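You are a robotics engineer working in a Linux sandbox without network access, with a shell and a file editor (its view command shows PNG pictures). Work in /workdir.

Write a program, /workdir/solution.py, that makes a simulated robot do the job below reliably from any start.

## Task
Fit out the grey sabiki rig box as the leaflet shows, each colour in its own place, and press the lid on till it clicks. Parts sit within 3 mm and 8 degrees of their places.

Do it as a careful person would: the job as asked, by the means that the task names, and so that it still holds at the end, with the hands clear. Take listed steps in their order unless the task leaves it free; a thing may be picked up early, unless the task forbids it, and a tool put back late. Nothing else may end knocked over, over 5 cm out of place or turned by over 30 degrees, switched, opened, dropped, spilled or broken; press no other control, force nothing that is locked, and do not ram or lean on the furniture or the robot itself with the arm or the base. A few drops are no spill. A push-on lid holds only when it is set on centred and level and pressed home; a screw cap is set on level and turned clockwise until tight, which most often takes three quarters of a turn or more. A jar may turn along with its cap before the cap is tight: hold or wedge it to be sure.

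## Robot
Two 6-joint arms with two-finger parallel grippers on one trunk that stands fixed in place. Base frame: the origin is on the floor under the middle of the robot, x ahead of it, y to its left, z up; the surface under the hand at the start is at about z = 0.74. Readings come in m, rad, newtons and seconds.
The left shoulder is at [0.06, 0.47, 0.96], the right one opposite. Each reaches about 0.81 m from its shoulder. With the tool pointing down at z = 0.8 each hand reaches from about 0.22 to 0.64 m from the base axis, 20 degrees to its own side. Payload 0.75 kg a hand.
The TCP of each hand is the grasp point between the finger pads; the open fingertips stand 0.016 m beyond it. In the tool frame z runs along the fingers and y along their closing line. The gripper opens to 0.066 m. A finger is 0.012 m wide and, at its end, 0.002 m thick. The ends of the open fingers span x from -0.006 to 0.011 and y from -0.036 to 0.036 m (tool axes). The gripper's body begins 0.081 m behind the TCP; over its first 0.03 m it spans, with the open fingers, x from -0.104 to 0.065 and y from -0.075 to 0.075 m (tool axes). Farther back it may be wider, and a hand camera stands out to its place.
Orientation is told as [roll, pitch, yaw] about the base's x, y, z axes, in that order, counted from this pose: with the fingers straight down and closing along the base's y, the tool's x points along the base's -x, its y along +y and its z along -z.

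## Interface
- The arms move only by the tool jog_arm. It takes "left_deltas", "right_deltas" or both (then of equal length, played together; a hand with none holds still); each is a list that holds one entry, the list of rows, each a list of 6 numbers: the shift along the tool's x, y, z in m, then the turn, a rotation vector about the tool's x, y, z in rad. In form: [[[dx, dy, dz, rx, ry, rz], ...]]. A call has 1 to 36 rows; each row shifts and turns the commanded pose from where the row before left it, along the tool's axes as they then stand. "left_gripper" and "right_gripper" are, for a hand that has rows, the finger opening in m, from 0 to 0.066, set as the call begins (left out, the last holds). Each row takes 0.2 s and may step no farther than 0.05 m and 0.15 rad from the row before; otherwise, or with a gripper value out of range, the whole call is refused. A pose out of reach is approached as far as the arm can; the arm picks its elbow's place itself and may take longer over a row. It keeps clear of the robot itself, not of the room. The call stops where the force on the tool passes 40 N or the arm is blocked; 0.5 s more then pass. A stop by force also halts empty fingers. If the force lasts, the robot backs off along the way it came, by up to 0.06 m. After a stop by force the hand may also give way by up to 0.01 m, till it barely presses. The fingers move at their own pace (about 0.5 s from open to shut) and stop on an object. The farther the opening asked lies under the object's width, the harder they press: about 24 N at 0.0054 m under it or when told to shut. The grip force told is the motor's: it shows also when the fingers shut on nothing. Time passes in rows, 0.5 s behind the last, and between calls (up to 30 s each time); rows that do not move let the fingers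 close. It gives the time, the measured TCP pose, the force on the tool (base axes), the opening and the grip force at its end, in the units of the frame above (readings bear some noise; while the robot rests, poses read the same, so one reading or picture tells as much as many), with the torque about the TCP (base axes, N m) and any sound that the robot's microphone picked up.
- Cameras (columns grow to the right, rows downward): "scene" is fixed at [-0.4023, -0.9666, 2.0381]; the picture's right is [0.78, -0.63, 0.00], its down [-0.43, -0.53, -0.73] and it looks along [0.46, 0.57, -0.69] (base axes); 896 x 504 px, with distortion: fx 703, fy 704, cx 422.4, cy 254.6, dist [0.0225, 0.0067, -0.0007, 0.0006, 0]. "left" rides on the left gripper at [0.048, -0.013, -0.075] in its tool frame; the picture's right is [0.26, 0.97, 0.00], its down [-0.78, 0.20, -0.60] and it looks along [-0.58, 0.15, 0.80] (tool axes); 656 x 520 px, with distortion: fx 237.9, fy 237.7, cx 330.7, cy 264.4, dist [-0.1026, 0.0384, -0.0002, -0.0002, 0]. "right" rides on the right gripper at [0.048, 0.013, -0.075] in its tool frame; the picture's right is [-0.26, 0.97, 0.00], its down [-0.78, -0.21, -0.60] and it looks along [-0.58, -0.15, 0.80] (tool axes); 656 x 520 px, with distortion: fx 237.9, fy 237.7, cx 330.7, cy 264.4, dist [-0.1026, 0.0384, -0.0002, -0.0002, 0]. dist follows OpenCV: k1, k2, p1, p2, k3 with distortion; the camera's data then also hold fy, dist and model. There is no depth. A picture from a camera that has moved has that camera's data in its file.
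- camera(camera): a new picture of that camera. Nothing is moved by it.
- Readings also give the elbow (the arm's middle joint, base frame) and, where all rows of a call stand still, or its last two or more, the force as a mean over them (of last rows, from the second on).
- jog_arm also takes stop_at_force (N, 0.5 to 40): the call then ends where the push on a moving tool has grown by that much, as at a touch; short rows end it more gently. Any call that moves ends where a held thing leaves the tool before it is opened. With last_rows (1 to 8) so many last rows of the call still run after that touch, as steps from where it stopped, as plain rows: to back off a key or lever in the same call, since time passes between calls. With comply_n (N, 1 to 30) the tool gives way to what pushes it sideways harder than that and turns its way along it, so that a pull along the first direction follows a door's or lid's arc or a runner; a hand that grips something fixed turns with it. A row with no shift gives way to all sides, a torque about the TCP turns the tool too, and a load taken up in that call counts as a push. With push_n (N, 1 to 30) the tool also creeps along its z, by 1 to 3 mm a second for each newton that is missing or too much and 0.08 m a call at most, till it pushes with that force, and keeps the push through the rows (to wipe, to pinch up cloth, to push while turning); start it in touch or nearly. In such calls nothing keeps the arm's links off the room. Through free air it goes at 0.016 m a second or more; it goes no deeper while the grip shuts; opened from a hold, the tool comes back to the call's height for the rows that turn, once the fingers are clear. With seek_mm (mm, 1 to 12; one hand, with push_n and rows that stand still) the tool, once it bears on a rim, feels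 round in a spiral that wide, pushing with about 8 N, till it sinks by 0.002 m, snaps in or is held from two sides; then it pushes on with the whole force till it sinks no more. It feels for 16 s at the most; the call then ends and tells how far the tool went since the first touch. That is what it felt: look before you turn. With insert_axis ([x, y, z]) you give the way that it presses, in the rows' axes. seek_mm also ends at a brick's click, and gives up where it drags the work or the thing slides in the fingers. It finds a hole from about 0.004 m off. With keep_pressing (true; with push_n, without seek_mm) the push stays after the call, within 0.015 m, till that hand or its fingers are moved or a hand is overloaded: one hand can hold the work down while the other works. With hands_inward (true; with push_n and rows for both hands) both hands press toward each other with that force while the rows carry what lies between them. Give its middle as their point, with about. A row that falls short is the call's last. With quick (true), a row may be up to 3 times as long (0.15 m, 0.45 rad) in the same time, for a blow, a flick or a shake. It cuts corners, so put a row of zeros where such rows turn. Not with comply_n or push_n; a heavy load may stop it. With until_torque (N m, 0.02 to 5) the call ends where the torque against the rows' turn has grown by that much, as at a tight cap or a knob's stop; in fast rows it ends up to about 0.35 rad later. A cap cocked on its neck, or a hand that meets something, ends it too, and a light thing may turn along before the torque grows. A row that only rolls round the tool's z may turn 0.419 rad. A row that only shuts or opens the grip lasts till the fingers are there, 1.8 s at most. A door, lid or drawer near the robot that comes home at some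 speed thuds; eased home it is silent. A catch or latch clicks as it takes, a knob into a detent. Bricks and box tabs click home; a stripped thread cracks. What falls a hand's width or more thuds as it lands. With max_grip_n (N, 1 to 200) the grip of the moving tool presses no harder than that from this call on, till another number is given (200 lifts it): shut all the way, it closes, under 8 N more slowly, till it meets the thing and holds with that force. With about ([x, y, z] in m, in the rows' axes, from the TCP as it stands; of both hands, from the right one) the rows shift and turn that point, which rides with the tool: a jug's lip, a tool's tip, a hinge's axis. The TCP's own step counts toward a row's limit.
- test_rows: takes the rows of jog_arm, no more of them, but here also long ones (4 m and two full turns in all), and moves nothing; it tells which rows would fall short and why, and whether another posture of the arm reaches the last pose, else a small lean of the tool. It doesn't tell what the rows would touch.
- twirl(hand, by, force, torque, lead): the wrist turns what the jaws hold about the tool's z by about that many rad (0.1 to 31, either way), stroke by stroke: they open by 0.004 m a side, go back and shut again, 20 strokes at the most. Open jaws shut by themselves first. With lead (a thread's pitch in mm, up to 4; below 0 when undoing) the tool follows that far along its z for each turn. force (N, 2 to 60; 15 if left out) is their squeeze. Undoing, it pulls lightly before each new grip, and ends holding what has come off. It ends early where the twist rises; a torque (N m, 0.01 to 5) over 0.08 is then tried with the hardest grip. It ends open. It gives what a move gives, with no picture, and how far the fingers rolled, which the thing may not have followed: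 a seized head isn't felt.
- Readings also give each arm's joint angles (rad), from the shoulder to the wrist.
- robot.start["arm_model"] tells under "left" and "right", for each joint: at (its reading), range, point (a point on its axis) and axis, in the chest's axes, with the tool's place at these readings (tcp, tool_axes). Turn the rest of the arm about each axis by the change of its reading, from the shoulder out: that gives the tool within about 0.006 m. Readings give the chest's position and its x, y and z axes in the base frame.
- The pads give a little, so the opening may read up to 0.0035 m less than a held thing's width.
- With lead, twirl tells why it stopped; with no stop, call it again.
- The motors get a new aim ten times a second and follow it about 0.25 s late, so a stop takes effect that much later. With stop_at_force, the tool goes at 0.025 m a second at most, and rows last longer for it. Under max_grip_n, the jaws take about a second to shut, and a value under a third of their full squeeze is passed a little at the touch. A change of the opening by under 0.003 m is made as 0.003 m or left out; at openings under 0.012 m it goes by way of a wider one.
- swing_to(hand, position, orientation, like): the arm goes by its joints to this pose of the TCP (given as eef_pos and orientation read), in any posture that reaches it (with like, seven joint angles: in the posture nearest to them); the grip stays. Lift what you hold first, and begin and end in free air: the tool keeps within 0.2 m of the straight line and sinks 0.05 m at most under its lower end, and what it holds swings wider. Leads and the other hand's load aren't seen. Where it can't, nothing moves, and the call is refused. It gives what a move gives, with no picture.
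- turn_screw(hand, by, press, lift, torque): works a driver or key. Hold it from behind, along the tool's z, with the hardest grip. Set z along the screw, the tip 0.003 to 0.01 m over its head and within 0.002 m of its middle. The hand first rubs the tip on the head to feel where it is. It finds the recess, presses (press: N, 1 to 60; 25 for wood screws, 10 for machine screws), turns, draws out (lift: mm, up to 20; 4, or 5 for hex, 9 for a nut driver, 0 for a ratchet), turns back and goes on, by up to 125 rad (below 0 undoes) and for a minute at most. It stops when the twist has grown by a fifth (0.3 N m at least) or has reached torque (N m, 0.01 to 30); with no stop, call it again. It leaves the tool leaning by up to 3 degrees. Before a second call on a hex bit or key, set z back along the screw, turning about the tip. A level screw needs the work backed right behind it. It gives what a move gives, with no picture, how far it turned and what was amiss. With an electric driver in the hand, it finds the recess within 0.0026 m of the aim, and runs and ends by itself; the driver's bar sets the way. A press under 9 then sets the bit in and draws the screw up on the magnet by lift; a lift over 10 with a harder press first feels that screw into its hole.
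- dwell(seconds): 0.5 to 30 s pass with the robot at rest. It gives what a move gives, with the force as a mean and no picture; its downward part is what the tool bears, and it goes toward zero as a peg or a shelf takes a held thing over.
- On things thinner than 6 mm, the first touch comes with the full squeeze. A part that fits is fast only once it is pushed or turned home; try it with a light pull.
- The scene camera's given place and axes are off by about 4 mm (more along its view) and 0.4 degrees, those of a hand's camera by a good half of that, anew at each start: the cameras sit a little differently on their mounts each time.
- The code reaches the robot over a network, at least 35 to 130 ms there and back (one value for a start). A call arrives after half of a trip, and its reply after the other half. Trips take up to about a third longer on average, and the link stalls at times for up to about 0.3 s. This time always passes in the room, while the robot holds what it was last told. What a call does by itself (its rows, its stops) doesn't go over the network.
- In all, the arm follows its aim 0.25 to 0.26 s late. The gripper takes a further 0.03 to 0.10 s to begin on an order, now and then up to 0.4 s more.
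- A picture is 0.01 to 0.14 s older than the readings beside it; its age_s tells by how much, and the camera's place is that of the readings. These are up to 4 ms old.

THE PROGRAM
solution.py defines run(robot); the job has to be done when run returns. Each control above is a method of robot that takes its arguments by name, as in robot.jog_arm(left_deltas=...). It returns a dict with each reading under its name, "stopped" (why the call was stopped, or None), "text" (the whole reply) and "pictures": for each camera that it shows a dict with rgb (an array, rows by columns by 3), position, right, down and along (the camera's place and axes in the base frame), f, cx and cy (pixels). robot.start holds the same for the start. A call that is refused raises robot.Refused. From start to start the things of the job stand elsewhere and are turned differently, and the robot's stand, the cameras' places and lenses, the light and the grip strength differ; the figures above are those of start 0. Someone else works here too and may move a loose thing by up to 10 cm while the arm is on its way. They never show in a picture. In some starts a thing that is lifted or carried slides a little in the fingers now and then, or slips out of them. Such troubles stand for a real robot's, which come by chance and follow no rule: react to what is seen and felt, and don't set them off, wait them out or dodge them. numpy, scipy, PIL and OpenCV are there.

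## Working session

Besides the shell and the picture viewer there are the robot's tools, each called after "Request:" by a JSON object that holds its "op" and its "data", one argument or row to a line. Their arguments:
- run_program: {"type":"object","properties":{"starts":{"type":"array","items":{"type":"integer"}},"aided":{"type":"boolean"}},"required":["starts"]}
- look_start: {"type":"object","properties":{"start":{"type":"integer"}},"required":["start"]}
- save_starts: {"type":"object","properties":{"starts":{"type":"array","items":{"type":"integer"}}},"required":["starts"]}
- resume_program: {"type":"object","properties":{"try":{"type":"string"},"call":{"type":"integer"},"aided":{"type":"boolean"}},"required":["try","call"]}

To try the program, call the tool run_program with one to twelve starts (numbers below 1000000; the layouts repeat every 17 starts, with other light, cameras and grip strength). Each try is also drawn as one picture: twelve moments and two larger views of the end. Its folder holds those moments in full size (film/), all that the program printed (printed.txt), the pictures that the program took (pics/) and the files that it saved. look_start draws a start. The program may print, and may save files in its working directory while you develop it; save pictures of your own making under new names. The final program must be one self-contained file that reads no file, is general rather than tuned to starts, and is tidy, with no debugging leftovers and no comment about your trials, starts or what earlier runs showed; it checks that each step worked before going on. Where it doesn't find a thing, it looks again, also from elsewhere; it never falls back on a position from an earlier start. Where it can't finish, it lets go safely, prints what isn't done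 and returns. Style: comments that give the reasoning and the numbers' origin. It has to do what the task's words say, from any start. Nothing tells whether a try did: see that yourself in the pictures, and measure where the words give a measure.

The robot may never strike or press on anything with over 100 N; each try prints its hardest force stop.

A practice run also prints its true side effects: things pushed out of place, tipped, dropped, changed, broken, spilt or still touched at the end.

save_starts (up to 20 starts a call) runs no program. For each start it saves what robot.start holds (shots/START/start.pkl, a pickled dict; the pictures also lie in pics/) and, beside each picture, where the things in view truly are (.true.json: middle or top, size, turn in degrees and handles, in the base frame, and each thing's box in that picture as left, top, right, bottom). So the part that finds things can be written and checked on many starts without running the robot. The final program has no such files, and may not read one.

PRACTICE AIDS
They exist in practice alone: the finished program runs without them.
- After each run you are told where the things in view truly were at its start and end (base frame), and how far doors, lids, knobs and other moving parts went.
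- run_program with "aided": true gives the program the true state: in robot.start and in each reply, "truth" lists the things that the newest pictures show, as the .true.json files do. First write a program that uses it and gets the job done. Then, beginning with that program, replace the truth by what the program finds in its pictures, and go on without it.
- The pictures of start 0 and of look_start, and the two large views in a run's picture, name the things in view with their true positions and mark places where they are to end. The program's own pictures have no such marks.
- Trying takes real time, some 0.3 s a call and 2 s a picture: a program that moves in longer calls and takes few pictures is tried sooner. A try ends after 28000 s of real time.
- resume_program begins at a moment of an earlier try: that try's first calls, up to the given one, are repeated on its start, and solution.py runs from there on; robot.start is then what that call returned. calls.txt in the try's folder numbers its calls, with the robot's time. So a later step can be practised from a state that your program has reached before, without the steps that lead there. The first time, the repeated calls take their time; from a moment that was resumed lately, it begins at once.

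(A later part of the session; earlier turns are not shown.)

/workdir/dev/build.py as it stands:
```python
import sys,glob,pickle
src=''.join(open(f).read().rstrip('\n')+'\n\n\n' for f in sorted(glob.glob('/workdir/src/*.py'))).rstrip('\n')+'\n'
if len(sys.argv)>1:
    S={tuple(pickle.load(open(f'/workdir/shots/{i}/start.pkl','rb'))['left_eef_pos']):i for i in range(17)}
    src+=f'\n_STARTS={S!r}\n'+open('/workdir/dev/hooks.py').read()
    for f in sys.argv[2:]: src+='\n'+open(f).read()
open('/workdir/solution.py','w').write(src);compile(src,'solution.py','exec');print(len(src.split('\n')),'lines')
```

```bash
cd /workdir && mkdir -p tmp/src_wip && cp src/*.py tmp/src_wip/ && cp tmp/src_030/*.py src/ && cat src/85_work.py
```

```text
# ------------------------------------------------------------------ taking

def in_place(part):
    if part.pose is None or part.host is not None and part.host.pose is None:
        return False
    return np.less(part.error(part.pose, part.place), part.tolerance).all()


def clear_of(terrain, tool, opening, height):
    """The tool's pose raised till the fingers stand this high over all that is near them."""
    return raised(tool, max(height - terrain.room(tool[None], finger_points(opening, 0), 5)[0], 0))


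def poking_pose(bench, point, *but):
    """The arm and the tool's pose that set the shut fingertips on a point, leaning no more than the reach asks."""
    tools = products(spins(Z, 24), np.array([turn(lean * DEG * Y) for lean in range(-50, 51, 5)])) @ pose(axes=TOOL_DOWN)
    lower_edge = np.where(tools[:, 2, :1] > 0, (-1.2, 0, 15.7), (8.8, 0, 15.7))
    tools[:, :3, 3] = point - np.einsum("nij,nj->ni", tools[:, :3, :3], lower_edge)
    costs = np.array([rate(arm, bench.terrain(*but), pose(8 * Z) @ tools, 0)[0] + 0.15 * (arm is not bench.working)
                      for arm in bench.arms])
    if not np.isfinite(costs.min()):
        raise Setback("it is out of reach")
    side, number = np.unravel_index(costs.argmin(), costs.shape)
    return bench.arms[side], tools[number]


def dislodge(bench, part):
    """Rake the top of a part that cannot be gripped with the shut fingertips, another way each time."""
    points, terrain = carry(part.pose, part.shape.points), bench.terrain(part)
    top = points[points[:, 2] > points[:, 2].max() - 10]
    righting = unit(-part.pose[:3, 2] * [1, 1, 0] - 0.1 * X)
    ways = [rotation(angle * DEG * Z) @ righting for angle in (0, 180, 90, -90, 45, -45, 135, -135)]
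    # First come the ways in which it neither meets something nor falls off an edge, and the one that would right it.
    ways.sort(key=lambda way: abs(terrain.room(pose(25 * way)[None], points, 1)[0]) > 3)
    try:
        for way in np.roll(ways, -count_near(part.mirages, part.pose), 0):
            start, end = (top.mean(0) + far * way for far in (((top - top.mean(0)) @ way).min() - 14, 16))
            start[2] = end[2] = max(top[:, 2].min(), terrain.under(np.linspace(start, end, 20), 10).max() + 4)
            if start[2] < top[:, 2].max() - 3:
                arm, tool = poking_pose(bench, start, part)
                bench.travel(arm, raised(tool, 25), 0)
                bench.check(arm, arm.land(tool, then=line(tool, pose(end - start) @ tool, 2.5), stop_at_force=25))
                bench.check(arm, arm.shift(raised(arm.tool, 35)))
                return
    finally:
        part.lose(mirage=True)


def look_for(bench, part, view=None):
    if not bench.find(part, view):
        raise Setback("it is nowhere to be seen")
    if in_place(part) and not part.snaps:
        raise Setback("it is in its place after all")


def approach(bench, part):
    """Bring open fingers above a grip on the part. Returns the route, the arm and the grip's number."""
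    choice, vouched = None, False
    for _ in range(6):
        if part.pose is None:
            look_for(bench, part)
        route = Route(part, bench.arms, bench.terrain(part))
        choice = route.pick(bench.working, choice)
        if choice is None:
            dislodge(bench, part)
            raise Setback("the fingers have no room around it")
        arm, grip = choice
        for height in (28, 5):
            planned = part.pose
            goal = planned @ part.grips[grip]
            part.tried = arm, goal
            opening = rate(arm, route.terrain, goal[None], part.widths[grip], route.short)[1][0]
            if not opening:
                break
            above = clear_of(bench.terrain(), goal, opening, height)
            if height > 10:
                bench.travel(arm, above, opening)
            else:
                bench.check(arm, arm.land(above, opening=opening))
            view = bench.look(arm)
            if not bench.see(view, part, (0, 1.5, 2, part.footing), (0, 6, 10, part.footing)) and not vouched:
                # It has been moved, or it just hardly shows in the hand's shadow: views from around it tell which.
                look_for(bench, part, view)
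                vouched = np.less(part.error(part.pose, planned), (2, 3)).all()
                break
            if part.ambiguous:
                bench.reconsider(view, part)
            read_label(view, part)
            part.pose = part.twin_nearest(part.pose, planned)       # so that the grip keeps its number
            distance, angle = part.error(part.pose, planned)
            if distance > height / 2 or angle > height:
                break
            # Wide open fingers need no second look from close by.
            if height < 10 or opening - part.widths[grip] > 9 and distance < 2 and angle < 3:
                return route, arm, grip
    raise Setback("it is never where it was last seen")


def take(bench, part):
    """Shut the fingers on the part and find out how it sits in them. Returns the route and the arm."""
    route, arm, grip = approach(bench, part)
    goal, width, opening = part.pose @ part.grips[grip], part.widths[grip], arm.gap
    above = clear_of(bench.terrain(), goal, opening, 5)
    bench.check(arm, arm.land(above, then=line(above, goal, 3.5)))
    if arm.miss(goal, TIPS)[1] > 4.5 + route.short / 2:
        bench.check(arm, arm.shift(raised(above, 10)))
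        part.ambiguous = True
        raise Setback("a finger came down on something")
    arm.set_fingers(0, max_grip_n=part.squeeze)
    gap = arm.gap
    if not max(width - 4.5, 0.6) < gap < width + 2.5:
        arm.set_fingers(opening)
        bench.check(arm, arm.shift(raised(above, 10)))
        part.lose(mirage=gap < 0.6)
        raise Setback(f"the fingers shut to {gap:.1f} mm on {width:.1f} mm")

    # Between sides that differ by 2 mm, as the carton's do, the opening decides better than any picture.
    for alike in part.look_alikes(part.pose):
        other = width + 2 * (np.abs(goal[:3, 1] @ alike[:3, :3]) - np.abs(goal[:3, 1] @ part.pose[:3, :3])) @ part.half
        if part.axis is None and abs(other - gap) < abs(width - gap) - 1:
            part.pose, width = alike, other
    planned = inverse(part.pose) @ goal

    # The pads centre the part and square it up; along them it stays as the picture shows it.
    bench.see(bench.look(arm), part, (0, 1, 3, (max(part.footing[0], 1), part.footing[1])))
    slid = inverse(arm.tool) @ part.pose @ planned @ pose(PAD)
    in_plane = pose(slid[:3, 3] * [1, 0, 1], rotation(rotvec(slid) * Y))
    arm.load = Load(part, in_plane @ pose(-PAD) @ inverse(planned), width, gap)
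    return route, arm


# ------------------------------------------------------------------ placing

# Where the camera says a part is lined up and yet it sits on a rim, these shifts (mm) are tried in turn.
GROPING = [step()] * 3 + [step(*(1.3 * level(angle))[:2]) for angle in (180, 90, 270, 0)]


class Slid(Exception):
    """The part has moved so far in the fingers that the plan has to be made anew."""


class Setting:
    """Sets the part that an arm holds into a berth."""

    # How much better a slip has to match: more than chance can gain, or less once the part has failed to go in.
    UNLIKELY, LIKELY = 0.17, 0.08
    ASTRAY = 4.5        # mm; more than any berth's play, so the part has caught on a rim and tips in the fingers
    HOST_PLAY = np.array([1.2, 2, 0.3, 0.5 * DEG, 0.5 * DEG, 1.2 * DEG])

    def __init__(self, bench, arm, route, berth, final):
        self.bench, self.arm, self.route, self.berth = bench, arm, route, berth
        self.load, self.part, self.planned = arm.load, arm.load.part, arm.load.pose
        self.host = self.part.host if final else None
        self.final, self.spare = final, self.part.spare if final else route.short
        self.seat = inverse(self.host.pose) @ berth.pose if self.host else berth.pose

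    @property
    def target(self):
        """The berth's pose; a round part keeps the spin that it has."""
        target = self.host.pose @ self.seat if self.host else self.seat
        return self.part.twin_nearest(target, self.arm.tool @ self.load.pose)

    def tool_at(self, offset):
        return nudged(self.target, offset) @ inverse(self.load.pose)

    def miss(self, offset):
        """How far the part's underside is from a step of the way: sideways, and in height."""
        corners = self.part.half * np.array(list(itertools.product((-1, 1), repeat=3)))
        underside = corners[np.argsort(corners @ self.target[2, :3])[:4]]
        return self.arm.miss(self.tool_at(offset), carry(self.load.pose, underside))

    def look(self, margin):
        view = self.bench.look(self.arm)
        self.bench.see_load(self.arm, view, margin)
        if self.host:
            self.bench.see(view, self.host, (0, 0.5, 0.5, LEVEL))
            # The errors of many looks must not add up to much more than the host's play in its bay.
            off = difference(self.host.pose, self.host.place)
            self.host.pose = nudged(self.host.place, off.clip(-self.HOST_PLAY, self.HOST_PLAY))
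        distance, angle = self.part.error(self.load.pose, self.planned)
        if distance > 6 or angle > 6:
            raise Slid

    def hover(self):
        """Arrive high enough that neither the arm's error nor a slip on the way makes the part touch."""
        tool = nudged(self.berth.pose, self.berth.way[0] + step(z=13)) @ inverse(self.load.pose)
        room = self.route.terrain.room(tool[None], self.arm.load_points(), 5)[0]
        self.bench.travel(self.arm, raised(tool, max(8 - room, 0)))
        self.look(self.UNLIKELY)

    def line_up(self, margin):
        """Rehearse the way down to just above the rim, so that the arm's sag there is known."""
        entry = self.berth.way[0]
        for _ in range(2):
            self.bench.check(self.arm, self.arm.land(self.tool_at(entry)))
            self.look(margin)
            sideways, height = self.miss(entry)
            if sideways < 1.5 and abs(height) < 2:
                break

    def passes(self, offset):
        """Whether the part has got down to a step of the way, if need be after a light rub on what it met."""
        ceiling = self.berth.ceiling(offset[2]) - offset[2]
        sideways, height = self.miss(offset)
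        if height > ceiling and sideways < self.ASTRAY and not self.bench.clicked(self.part):
            touching = offset + step(z=height - 2)
            ring = [self.tool_at(touching + step(*(1.6 * level(angle))[:2])) for angle in range(0, 405, 45)]
            down = line(self.tool_at(touching), self.tool_at(offset + step(z=-2.5)), 2)
            self.bench.check(self.arm, self.arm.follow(ring + down, sinking=True))
            sideways, height = self.miss(offset)
        return height <= ceiling and (sideways < self.ASTRAY or not self.berth.rims) or self.bench.clicked(self.part)

    def go_in(self, aside):
        arm = self.arm
        way = [offset + aside for offset in self.berth.way]
        tools = [self.tool_at(offset) for offset in way]
        for number in range(1, len(way)):
            path = line(tools[number - 1], tools[number], 1.3 if way[number][2] > min(self.berth.rims, default=0) - 9 else 2.5)
            if self.berth.wag and way[number][2] > 5:
                path = line(tools[number - 1], tools[number], 0.7)
                wags = self.berth.wag * DEG * np.sin(np.arange(len(path))[::-1] * np.pi / 2)
                path = [tool @ turn(wag * Z) for tool, wag in zip(path, wags)]
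            self.bench.check(arm, arm.land(tools[0], then=path) if number == 1 else arm.follow(path, sinking=True))
            if not self.passes(way[number]):
                self.bench.check(arm, arm.shift(tools[0], pace=4))
                return False
        return True

    def let_go(self):
        arm, part, bench = self.arm, self.part, self.bench
        opening = rate(arm, self.route.terrain, self.tool_at(step())[None], self.load.width, self.spare)[1][0]
        opening = max(opening, opening_for(self.load.width, 1.5))
        felt_high = self.miss(step())[1] > 2.5      # friction may stop it there, but so may a corner on the rail
        part.pose, part.footing = self.target, SLOTTED if self.berth.depth else LEVEL
        arm.set_fingers(opening)
        arm.load = None
        bench.check(arm, arm.shift(clear_of(bench.terrain(), arm.tool, opening, 15), pace=4))
        if self.final and not bench.clicked(part):
            confirm(bench, part, bench.look(arm))
            if felt_high and in_place(part) and not part.snaps:
                review(bench, [part], bench.views_around(part.pose))

    def carry_out(self):
        """Returns whether the part went in."""
        self.hover()
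        for number, aside in enumerate(GROPING):
            if number or self.berth.wag:
                self.line_up(self.LIKELY if number else self.UNLIKELY)
            if self.go_in(aside):
                self.let_go()
                return True
        return False


def inspect(bench, part, suspects=()):
    """Look at a part in its berth from three sides. It counts as there unless it is seen to be otherwise."""
    seat = part.pose
    found = bench.examine(part, Sighting(seat, SLOTTED), suspects)
    if found.edges < part.least_score + 0.05:
        if not bench.find(part):
            part.pose, part.footing = seat, SLOTTED
    elif part.error(found.pose, seat)[1] > 45 or found.footing == PERCHED and found.pose[2, 3] > seat[2, 3] - 1:
        part.pose, part.footing = found.pose, found.footing


def confirm(bench, part, view):
    """See that a part sits where it was felt to go and not on a rim."""
    read_label(view, part)
    expected, others = part.pose, bench.around(part)
    guesses = [(0, 1, 1.5, SLOTTED)] + [(height, 1.5, 3, PERCHED) for height in (6, 12, 18)] + [(0, 5, 10, PERCHED)]
    seated, *perched = (fit_at_rest(view, part, raised(expected, height), others, *doubts) for height, *doubts in guesses)
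    part.pose = seated.pose
    if not in_place(part) or seated.score < max(0.4, max(match.score for match in perched) - 0.08):
        part.pose = expected
        inspect(bench, part, [match.pose for match in perched])


def review(bench, parts, views):
    """See from several sides that parts sit all the way down, as one camera cannot. A closer look settles any doubt."""
    for part in parts:
        if views and in_place(part):
            others = bench.around(part)
            seated = fit_in_stereo(views, part, others, resting(part, 1, 2, SLOTTED))
            # With its front or rear edge on the 6 mm rail, a part of the front row is 3 mm high and tipped by 10 degrees.
            perched = max((fit_in_stereo(views, Body(part.shape, nudged(part.pose, step(z=3, about_y=tip))), others, spread(2, 6))
                           for tip in (0, 10, -10)), key=lambda match: match.score)
            high = perched.score > seated.score + 0.15 and perched.pose[2, 3] > part.pose[2, 3] + 1.8
            if high or seated.count > 60 and seated.score < 0.43:
                inspect(bench, part, [perched.pose] + [raised(part.pose, height) for height in (5, 10)])


def put_aside(bench, arm):
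    """Lay the load on the bare board just as it is held."""
    part, terrain = arm.load.part, bench.terrain()
    points = np.vstack([arm.load_points(), finger_points(opening_for(arm.load.width, 7), 0), BODY_POINTS])
    here = (arm.tool @ arm.load.pose)[:3, 3]
    tools = np.array([pose(spot_at - here + 100 * Z) @ arm.tool for spot_at, _ in terrain.free_spots()])
    tools[:, 2, 3] += 2 - terrain.room(tools, points, 5)
    tool = tools[(posture_cost(arm, tools).clip(0, 99) + tools[:, 2, 3] / 10).argmin()]
    bench.travel(arm, tool)
    arm.set_fingers(opening_for(arm.load.width, 7))
    part.pose, arm.load = arm.tool @ arm.load.pose, None
    bench.check(arm, arm.shift(raised(arm.tool, 50)))
    part.lose()


def empty_hands(bench):
    for arm in bench.arms:
        if arm.load:
            put_aside(bench, arm)


def put(bench, arm, route):
    """Set the load in its place, or where it can be taken with a better grip."""
    for _ in range(5):
        choice = route.berth_for(arm)
        if choice is None:
            break
        try:
            if Setting(bench, arm, route, *choice).carry_out():
                return
            route.rule_out(choice[0])
        except Slid:
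            continue
    raise Setback("it does not go in as it is held")


def fit(bench, part):
    """Bring a part to its place. Returns whether it is seen to be there."""
    setbacks = 0
    for _ in range(9):
        if in_place(part) or bench.clicked(part) or setbacks > 4:
            break
        lost_at = part.last
        try:
            empty_hands(bench)
            route, arm = take(bench, part)
            put(bench, arm, route)
        except (Setback, bench.robot.Refused) as setback:
            print(f"{part.name}: {setback}")
            part.grudges += [part.tried] if part.tried else []
            setbacks += 1 + (part.pose is None and part.last is lost_at)      # a vain search of the whole table counts double
    return in_place(part) or bench.clicked(part)


# ------------------------------------------------------------------ the job

def press_home(bench, lid, y):
    """Press on the lid's handle, harder and harder till it clicks. Returns whether the lid is felt to be seated."""
    arm, touching = poking_pose(bench, carry(lid.place, (0, y, lid.half[2])))
    bench.travel(arm, raised(touching, 15), 0)
    bench.look(arm)
    bench.check(arm, arm.land(raised(touching, -2)))
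    seated = True
    # The robot stops a push at 40 N, but only a moment later: the last step gets to about 45 N.
    for force in (10, 15, 20, 25, 30, 34, 37, 50):
        if bench.clicked(lid) or arm.bear_down(force):
            break
        # A seated lid's handle is felt up to 2 mm high; one with a side on the lip, 5 mm.
        sideways, height = arm.miss(touching, TIPS)
        seated = force > 10 or height < 3.5
        if sideways > 12 or not seated:
            break
    bench.check(arm, arm.shift(raised(touching, 25), pace=4))
    return seated


def do_job(bench):
    """Returns the names of what is not done."""
    bench.get_ready()
    bench.survey()
    *contents, lid = bench.parts
    for _ in range(4):
        for group in bench.steps[:-1]:
            # Within a step the order is free, and a part that is hemmed in may have room once the others are in.
            failed = [part for part in group if not fit(bench, part)]
            if not all(fit(bench, part) for part in failed):
                return [part.name for part in bench.parts if not in_place(part)]
        # A later part may have dragged an earlier one up.
        review(bench, contents, list(filter(None, (bench.look_at((-35, y), 125) for y in (75, 0, -75)))))
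        if not all(map(in_place, contents)):
            continue
        for arm in bench.arms:
            arm.clicked = False
        if fit(bench, lid):
            # In the middle, and if need be toward each end.
            seated = all(bench.clicked(lid) or press_home(bench, lid, y) for y in (0, 25, -25))
            if bench.clicked(lid):
                return []
            if seated:      # it may hold without having been heard, and would then lift the box
                return ["the lid's click"]
            take(bench, lid)
        empty_hands(bench)      # off with the lid, for another look at what is under it
    return [part.name for part in bench.parts if not in_place(part)]


def run(robot):
    bench = Bench(robot)
    try:
        undone = do_job(bench)
        print("Not done: " + ", ".join(undone) if undone else "The box is fitted out and shut.")
    except (Setback, robot.Refused) as setback:
        print(f"Not done: {setback}")
    for _ in range(3):
        try:
            empty_hands(bench)
            bench.park()
            return
        except (Setback, robot.Refused) as setback:
            print(f"The hands are not clear yet: {setback}")
```

```bash
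cd /workdir && cat src/80_bench.py; head -40 src/10_geom.py
```

```text
# ------------------------------------------------------------------ the bench

class Bench:
    """What is known of the table and the arms, and the looks and trips that it takes to keep that up."""

    # Spots whose views from 220 mm overlap and together cover the board and the table around it.
    LOOKOUTS = ((-100, 200), (-140, 10), (-130, -230), (100, -170), (100, 40), (110, 250), (0, -380), (-60, 380))

    def __init__(self, robot):
        self.robot, self.kit = robot, Body(kit_shape())
        self.steps = leaflet_steps()
        self.parts = [part for group in self.steps for part in group]
        self.arms = [Arm(robot, side) for side in ("right", "left")]
        self.fixtures, self.ground = [self.kit], None
        self.working = None     # the arm that is out over the board

    def standing(self, *but):
        but += tuple(arm.load.part for arm in self.arms if arm.load)
        return [part for part in self.parts if part.pose is not None and part not in but]

    def around(self, *but):
        return self.fixtures + self.standing(*but)

    def terrain(self, *but):
        return Terrain(self.standing(*but), self.ground)

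    def clicked(self, part):
        return part.snaps and any(arm.clicked for arm in self.arms)

    # -- getting ready

    def picture(self, camera):
        return View(self.robot.camera(camera=camera)["pictures"][camera])

    def fit_mount(self, arm):
        """Find where the camera sits on the hand from the outline of the fingers, wide open and nearly shut."""
        cov = spread(2.2, 0.2)      # the makers' figures
        for opening in (20, WIDE_OPEN):
            arm.set_fingers(opening)
            view = self.picture(arm.side)
            view.pose = arm.mount
            match = fit_camera(view, arm.fingers(np.eye(4)), [], arm.mount, cov)
            if match.score > 0.4:
                arm.mount, cov = match.pose, match.cov

    def get_ready(self):
        view = View(self.robot.start["pictures"]["scene"])
        for arm in self.arms:
            arm.swing(arm.parked)
        kit_in_base = locate_kit(view, self.kit)
        if kit_in_base is None:
            view = self.picture("scene")
            kit_in_base = locate_kit(view, self.kit)
        if kit_in_base is None:
            raise Setback("the box is not to be seen")
        easel = locate_easel(view, self.kit)
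        self.fixtures += [easel] if easel else []
        self.ground = Terrain(self.fixtures)
        for arm in self.arms:
            self.fit_mount(arm)
            arm.calibration = Calibration(arm.links, kit_in_base, arm.q)

    # -- looking

    def look(self, arm):
        """A picture of the hand's camera, placed by the kit in it. The arm's calibration learns from it."""
        view = self.picture(arm.side)
        # The first match is searched for widely, and all later ones build on it. So it has to be a good one.
        doubts, toll, least = ((0, 0.1, 0.4), 0.08, 0.3) if arm.calibration.learnt else ((0.5, 1, 1, 1.5, 1.5), 0, 0.42)
        trials = []
        for doubt in doubts:
            calibration = copy.copy(arm.calibration)
            calibration.loosen(doubt)
            tool = calibration.tool(arm.q)
            view.pose = tool @ arm.mount
            match = fit_camera(view, [self.kit], self.around()[1:], tool, calibration.spread(arm.q), arm.carried(tool))
            trials.append((match.score - toll * len(trials), match, calibration))
            if match.score > 0.5:
                break
        _, match, calibration = max(trials, key=lambda trial: trial[0])
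        if match.score > least:
            calibration.learn(arm.q, match)
            arm.calibration = calibration
            arm.q = calibration.joints(match.pose)      # finer than the joints read
        view.pose, view.hand = arm.tool @ arm.mount, arm.carried(arm.tool)
        return view

    def see(self, view, part, *guesses):
        """Bring a part's pose up to date. Returns whether it shows.

        A guess is a height over the last pose, a spread in place and in bearing, and a footing.
        A later guess has to earn its place by a clearly better match.
        """
        best, bar, others, last = None, part.least_score, self.around(part), part.pose
        for height, shift, yaw, footing in guesses:
            match = fit_at_rest(view, part, raised(last, height), others, shift, yaw, footing)
            if match.score > bar and match.count >= 12:
                best, bar = match, match.score + 0.08
                part.pose, part.footing = match.pose, footing
            bar = max(bar, part.least_score + 0.1)
            if bar > 0.8:
                break
        return best is not None

    def see_load(self, arm, view, margin):
        """Bring the pose of the part in the fingers up to date. A slip has to match better by the margin.

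        One camera can hardly tell how far a small part is. But the pads leave it free only in their own plane,
        so the likely slips are tried one by one: along the fingers, downward, round the pads, and any of these.
        """
        tool, load = arm.tool, arm.load
        down = unit(-tool[2, :3] * [1, 0, 1])
        slips = [(far * way, (0.5, 0.3, 2.5), 2) for way in [Z] + [down] * bool(down[2] < 0.97) for far in (-4, 4, 10)]
        slips += [(0 * Z, (0.8, 0.3, 1.5), 12), (6 * down, (0.8, 0.3, 3), 12), (4 * down, (4, 0.4, 5), 10)]
        rocking = min(1.2, 0.6 / load.part.shape.radius / DEG)      # a grip that holds lets no end move far
        trials = [(load.seat, (0.5, 0.3, 0.6), rocking)] + [(pose(slip) @ load.gripped, *rest) for slip, *rest in slips]
        bar = load.part.least_score
        for number, (where, shift, angle) in enumerate(trials):
            body = Body(load.part.shape, tool @ where)
            cov = spread(shift, (0.7, angle, 0.7), tool, body.pose[:3, 3] - carry(tool, PAD))
            match = fit_body(view, body, self.around(), cov, arm.fingers(tool))
            found = inverse(tool) @ match.pose
            between_pads = number == 0 or abs(carry(found @ inverse(load.gripped), PAD)[1]) < 1.5
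            if match.score > bar and match.count >= 12 and between_pads:
                load.pose, load.seat = found, found if number else load.seat
                bar = match.score + (0.04 if number else margin)
            if bar > 0.8:
                break
        view.hand = arm.carried(tool)

    # -- trips

    def travel(self, arm, goal, opening=None):
        """Go up, across above everything, and down to a pose of the tool."""
        if self.working not in (None, arm):
            self.park()
        self.working = arm
        if not arm.aim_known:
            self.check(arm, arm.shift(raised(arm.tool, max(150 - arm.tool[2, 3], 0))))
            arm.swing(arm.q)
        points = np.vstack([BODY_POINTS, finger_points(max(arm.gap, opening or 0), 0), arm.load_points()])
        start, end, terrain = arm.tool, raised(goal, arm.DROP), self.terrain()
        q_from, q_to = arm.calibration.joints(np.array([start, end]))
        distance = np.linalg.norm((end - start)[:2, 3])
        # The bearing goes the way of the joints, so that the wrist never meets its stops.
        shares = np.r_[0, eased(int(max(distance / (18 if arm.load else 32), np.abs(q_to - q_from).max() / 0.11)) + 2)]
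        path = np.array([pose(start[:3, 3] + share * (end - start)[:3, 3],
                              arm.calibration.tool(q_from + share * (q_to - q_from))[:3, :3]) for share in shares])
        path[:, 2, 3] = min(start[2, 3], end[2, 3])
        path[0], path[-1] = start, end
        lifts = (8 - terrain.room(path, points, 9)).clip(0)
        if distance > 25 and arm.load and all(part.pose is not None for part in self.parts):
            # A part is carried low, as it would bounce and roll away if it fell from high up.
            lifts[:-1] = (12 - terrain.room(path[:-1], points, 10)).clip(0)
        elif distance > 25:
            lifts = np.maximum(lifts, [TRAVEL_Z - carry(tool, points)[:, 2].min() for tool in path])
        heights = path[:, 2, 3] + lifts
        # One crest and no dips, since the arm cuts corners.
        heights = np.minimum(np.maximum.accumulate(heights), np.maximum.accumulate(heights[::-1])[::-1])
        path[:, 2, 3] = np.maximum(heights, np.maximum(np.r_[heights[1:], 0], np.r_[0, heights[:-1]]))
        # A part is drawn out of its holder slowly.
        drawn = raised(start, min(path[0, 2, 3] - start[2, 3], 18))
        rise = line(start, drawn, 4) + line(drawn, path[0], 12) if arm.load else line(start, path[0], 12)
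        self.check(arm, arm.land(goal, rise + list(path), opening=opening))

    def check(self, arm, stopped):
        """Raise a setback if a move did not run to its end or the load has gone."""
        if arm.load and (arm.gap < 0.4 * arm.load.gap or "left the tool" in (stopped or "")):
            part, here, arm.load = arm.load.part, arm.tool @ arm.load.pose, None
            part.ambiguous = True
            if np.linalg.norm((here - part.pose)[:2, 3]) > 10:      # else it has most likely fallen back where it was
                part.pose = here
                part.lose()
            raise Setback("it slipped out of the fingers")
        if stopped:
            raise Setback(stopped)

    def park(self):
        arm = self.working
        if arm is not None:
            self.travel(arm, arm.calibration.tool(arm.parked))
            self.working = None

    def look_at(self, spot, distance, arm=None):
        """A view with the spot in the upper part of the picture, which the fingers leave free; None if out of reach."""
        own_side = self.arms[int(spot[1] > 20)]
        for arm in [arm] if arm else [self.working or own_side, own_side] if abs(spot[1]) < 100 else [own_side]:
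            for lean in range(0, 50, 5):
                tool = pose((*spot[:2], 0), rotation(-lean * DEG * Y) @ TOOL_DOWN)
                tool = tool @ pose(-arm.mount[:3, 3] * [1, 1, 0] - distance * Z)
                if posture_cost(arm, tool[None])[0] < 0.15 and tool[0, 3] < 20:     # no farther out, for the easel's sake
                    self.travel(arm, tool, WIDE_OPEN)
                    return self.look(arm)
        return None

    def first_look(self, arm, spots):
        """Look from high up till the arm knows where it is."""
        for spot in spots:
            view = self.look_at(spot, 220, arm)
            if arm.calibration.learnt:
                return view
        raise Setback(f"the {arm.side} hand's camera does not make out the kit")

    # -- finding

    def sort_winders(self, view, winders):
        """Tell which winder stands where in their stand, by the colours of their flanges."""
        tints = Tints(view, self.around())
        pixels = np.stack(np.meshgrid(*(np.arange(0, size, 2) for size in view.size)), -1).reshape(-1, 2)
        _, colour, owner = cast(winders + self.fixtures + view.hand, view.eye, view.rays(pixels))
        flanges = [pixels[(owner == i) & (unit(colour) @ unit(winder.colour) > 0.999)] for i, winder in enumerate(winders)]
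        if min(map(len, flanges)) < 10:
            raise Setback("the winders' stand is not to be seen")
        votes = np.array([[lookup(like, flange).mean() for flange in flanges]
                          for like in (tints.like(winder.colour) for winder in winders)])
        for winder, slot in zip(winders, linear_sum_assignment(-np.log(votes + 1e-9))[1]):
            winder.pose = winder.homes[slot].pose

    def sight(self, parts, views):
        """Search the views for these parts, till all are found for sure; else the best sighting counts."""
        sightings = {part: Sighting() for part in parts}
        for view in filter(None, views):
            for part in parts:
                if sightings[part].score < Sighting.SURE:
                    others = self.around(part, *(other for other in parts if sightings[other].score < Sighting.SURE))
                    best = search(view, part, others, Terrain(others[len(self.fixtures):], self.ground), sightings[part])
                    sightings[part], part.pose, part.footing, part.ambiguous = best, best.pose, best.footing, True
            if all(sighting.score >= Sighting.SURE for sighting in sightings.values()):
                break

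    def reconsider(self, view, part):
        """From afar, a part that stands may look like one that lies. So a close view is searched afresh."""
        hunch = Sighting(part.pose, part.footing, 0)
        best = search(view, part, self.around(part), self.terrain(part), hunch, hunch)
        part.pose, part.footing = best.pose, best.footing
        part.ambiguous = abs(best.pose[2, 3] - hunch.pose[2, 3]) > 3

    def views_around(self, where):
        """Close views of a spot from the left, the front and the right."""
        spots = where[:3, 3] * [1, 1, 0] + [(-25, 70, 0), (-85, 0, 0), (-25, -70, 0)]
        return list(filter(None, (self.look_at(spot, 125) for spot in spots)))

    def examine(self, part, hunch, suspects=(), views=None):
        """The sighting that views from several sides make of a hunch."""
        views = views or self.views_around(hunch.pose)
        return Locator(views, part, self.around(part), self.terrain(part)).best(hunch, suspects) if views else hunch

    def find(self, part, view=None):
        """Look for a part around where it last was, then all over the table. Returns whether it shows."""
        def hunches():
            views = self.views_around(part.last)
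            near = Sighting(score=Sighting.FAINT)
            for each in filter(None, [view] + views):
                near = search(each, part, self.around(), self.terrain(), near, known=examined)
            if near.pose is not None:
                yield near, views if np.linalg.norm((near.pose - part.last)[:2, 3]) < 25 else None
            yield Sighting(part.last, PERCHED, 0), views        # too far tipped, maybe, for the search to know it
            for spot in sorted(self.LOOKOUTS, key=lambda spot: np.linalg.norm(spot - part.last[:2, 3])):
                wide = self.look_at(spot, 220)
                far = wide and search(wide, part, self.around(), self.terrain(), Sighting(score=Sighting.FAINT), known=examined)
                if far and far.pose is not None:
                    yield far, None

        part.lose()
        best, examined = Sighting(), []
        for hunch, views in hunches():
            found = self.examine(part, hunch, views=views)
            examined.append(hunch.pose[:3, 3])
            if found.score > best.score and found.edges > part.least_score:
                best = found
            if best.score > Sighting.SURE - 0.1:        # a match in three views is worth more than in one
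                break
        part.pose, part.footing, part.ambiguous = best.pose, best.footing, False
        return part.pose is not None

    def survey(self):
        """Get a first idea of where everything is. Each part is looked at again before it is taken."""
        right, left = self.arms
        winders = [part for part in self.parts if len(part.homes) > 1]
        for part in self.parts:
            if part.homes:
                part.pose = part.homes[winders.index(part) if part in winders else 0].pose
        views = [self.first_look(left, ((-100, 200), (-80, 60), (-130, 130)))]
        self.sort_winders(self.look_at((STAND_X, 250), 130) or views[0], winders)
        views.insert(0, self.first_look(right, ((-140, 10), (-60, -60), (-130, -130))))
        # The lid comes first, as it hides the most.
        loose = sorted((part for part in self.parts if not part.homes), key=lambda part: -part.shape.radius)
        self.sight(loose, itertools.chain(views, (self.look_at(spot, 220) for spot in self.LOOKOUTS[2:])))
"""Fits out the sabiki rig box as its leaflet shows, and presses the lid on.

The arms' readings are degrees off, so every picture of a hand's camera is placed by the edges of the board and the
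box in it, and each arm's calibration learns from that. Each part is then found, taken, seen in the fingers, set
into its place and seen to sit there, in the leaflet's order. A step that fails is looked into and tried anew.
"""
import copy
import functools
import itertools

import cv2
import numpy as np
from scipy.optimize import linear_sum_assignment
from scipy.spatial.transform import Rotation

# ------------------------------------------------------------------ poses
# Lengths are millimetres and poses are 4 x 4 matrices throughout.

X, Y, Z = np.eye(3)
DEG = np.pi / 180


def unit(v):
    v = np.asarray(v, float)
    return v / np.maximum(np.linalg.norm(v, axis=-1, keepdims=True), 1e-12)


def rotation(vector):
    angle = np.linalg.norm(vector)
    if angle < 1e-12:
        return np.eye(3)
    x, y, z = np.asarray(vector) / angle
    k = np.array([[0, -z, y], [z, 0, -x], [-y, x, 0]])
    return np.eye(3) + np.sin(angle) * k + (1 - np.cos(angle)) * k @ k


def rotvec(matrix):
    return Rotation.from_matrix(matrix[:3, :3]).as_rotvec()
```

```bash
cd /workdir && python3 dev/build.py && awk 'length>130' solution.py | wc -l && grep -nE "open\(|pickle|truth|imwrite|start [0-9]|run [0-9]" solution.py; md5sum solution.py; cp solution.py tmp/solution_clean_030.py
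```

```text
2366 lines
0
a473ed9322f51240da44652824f4e105  solution.py
```

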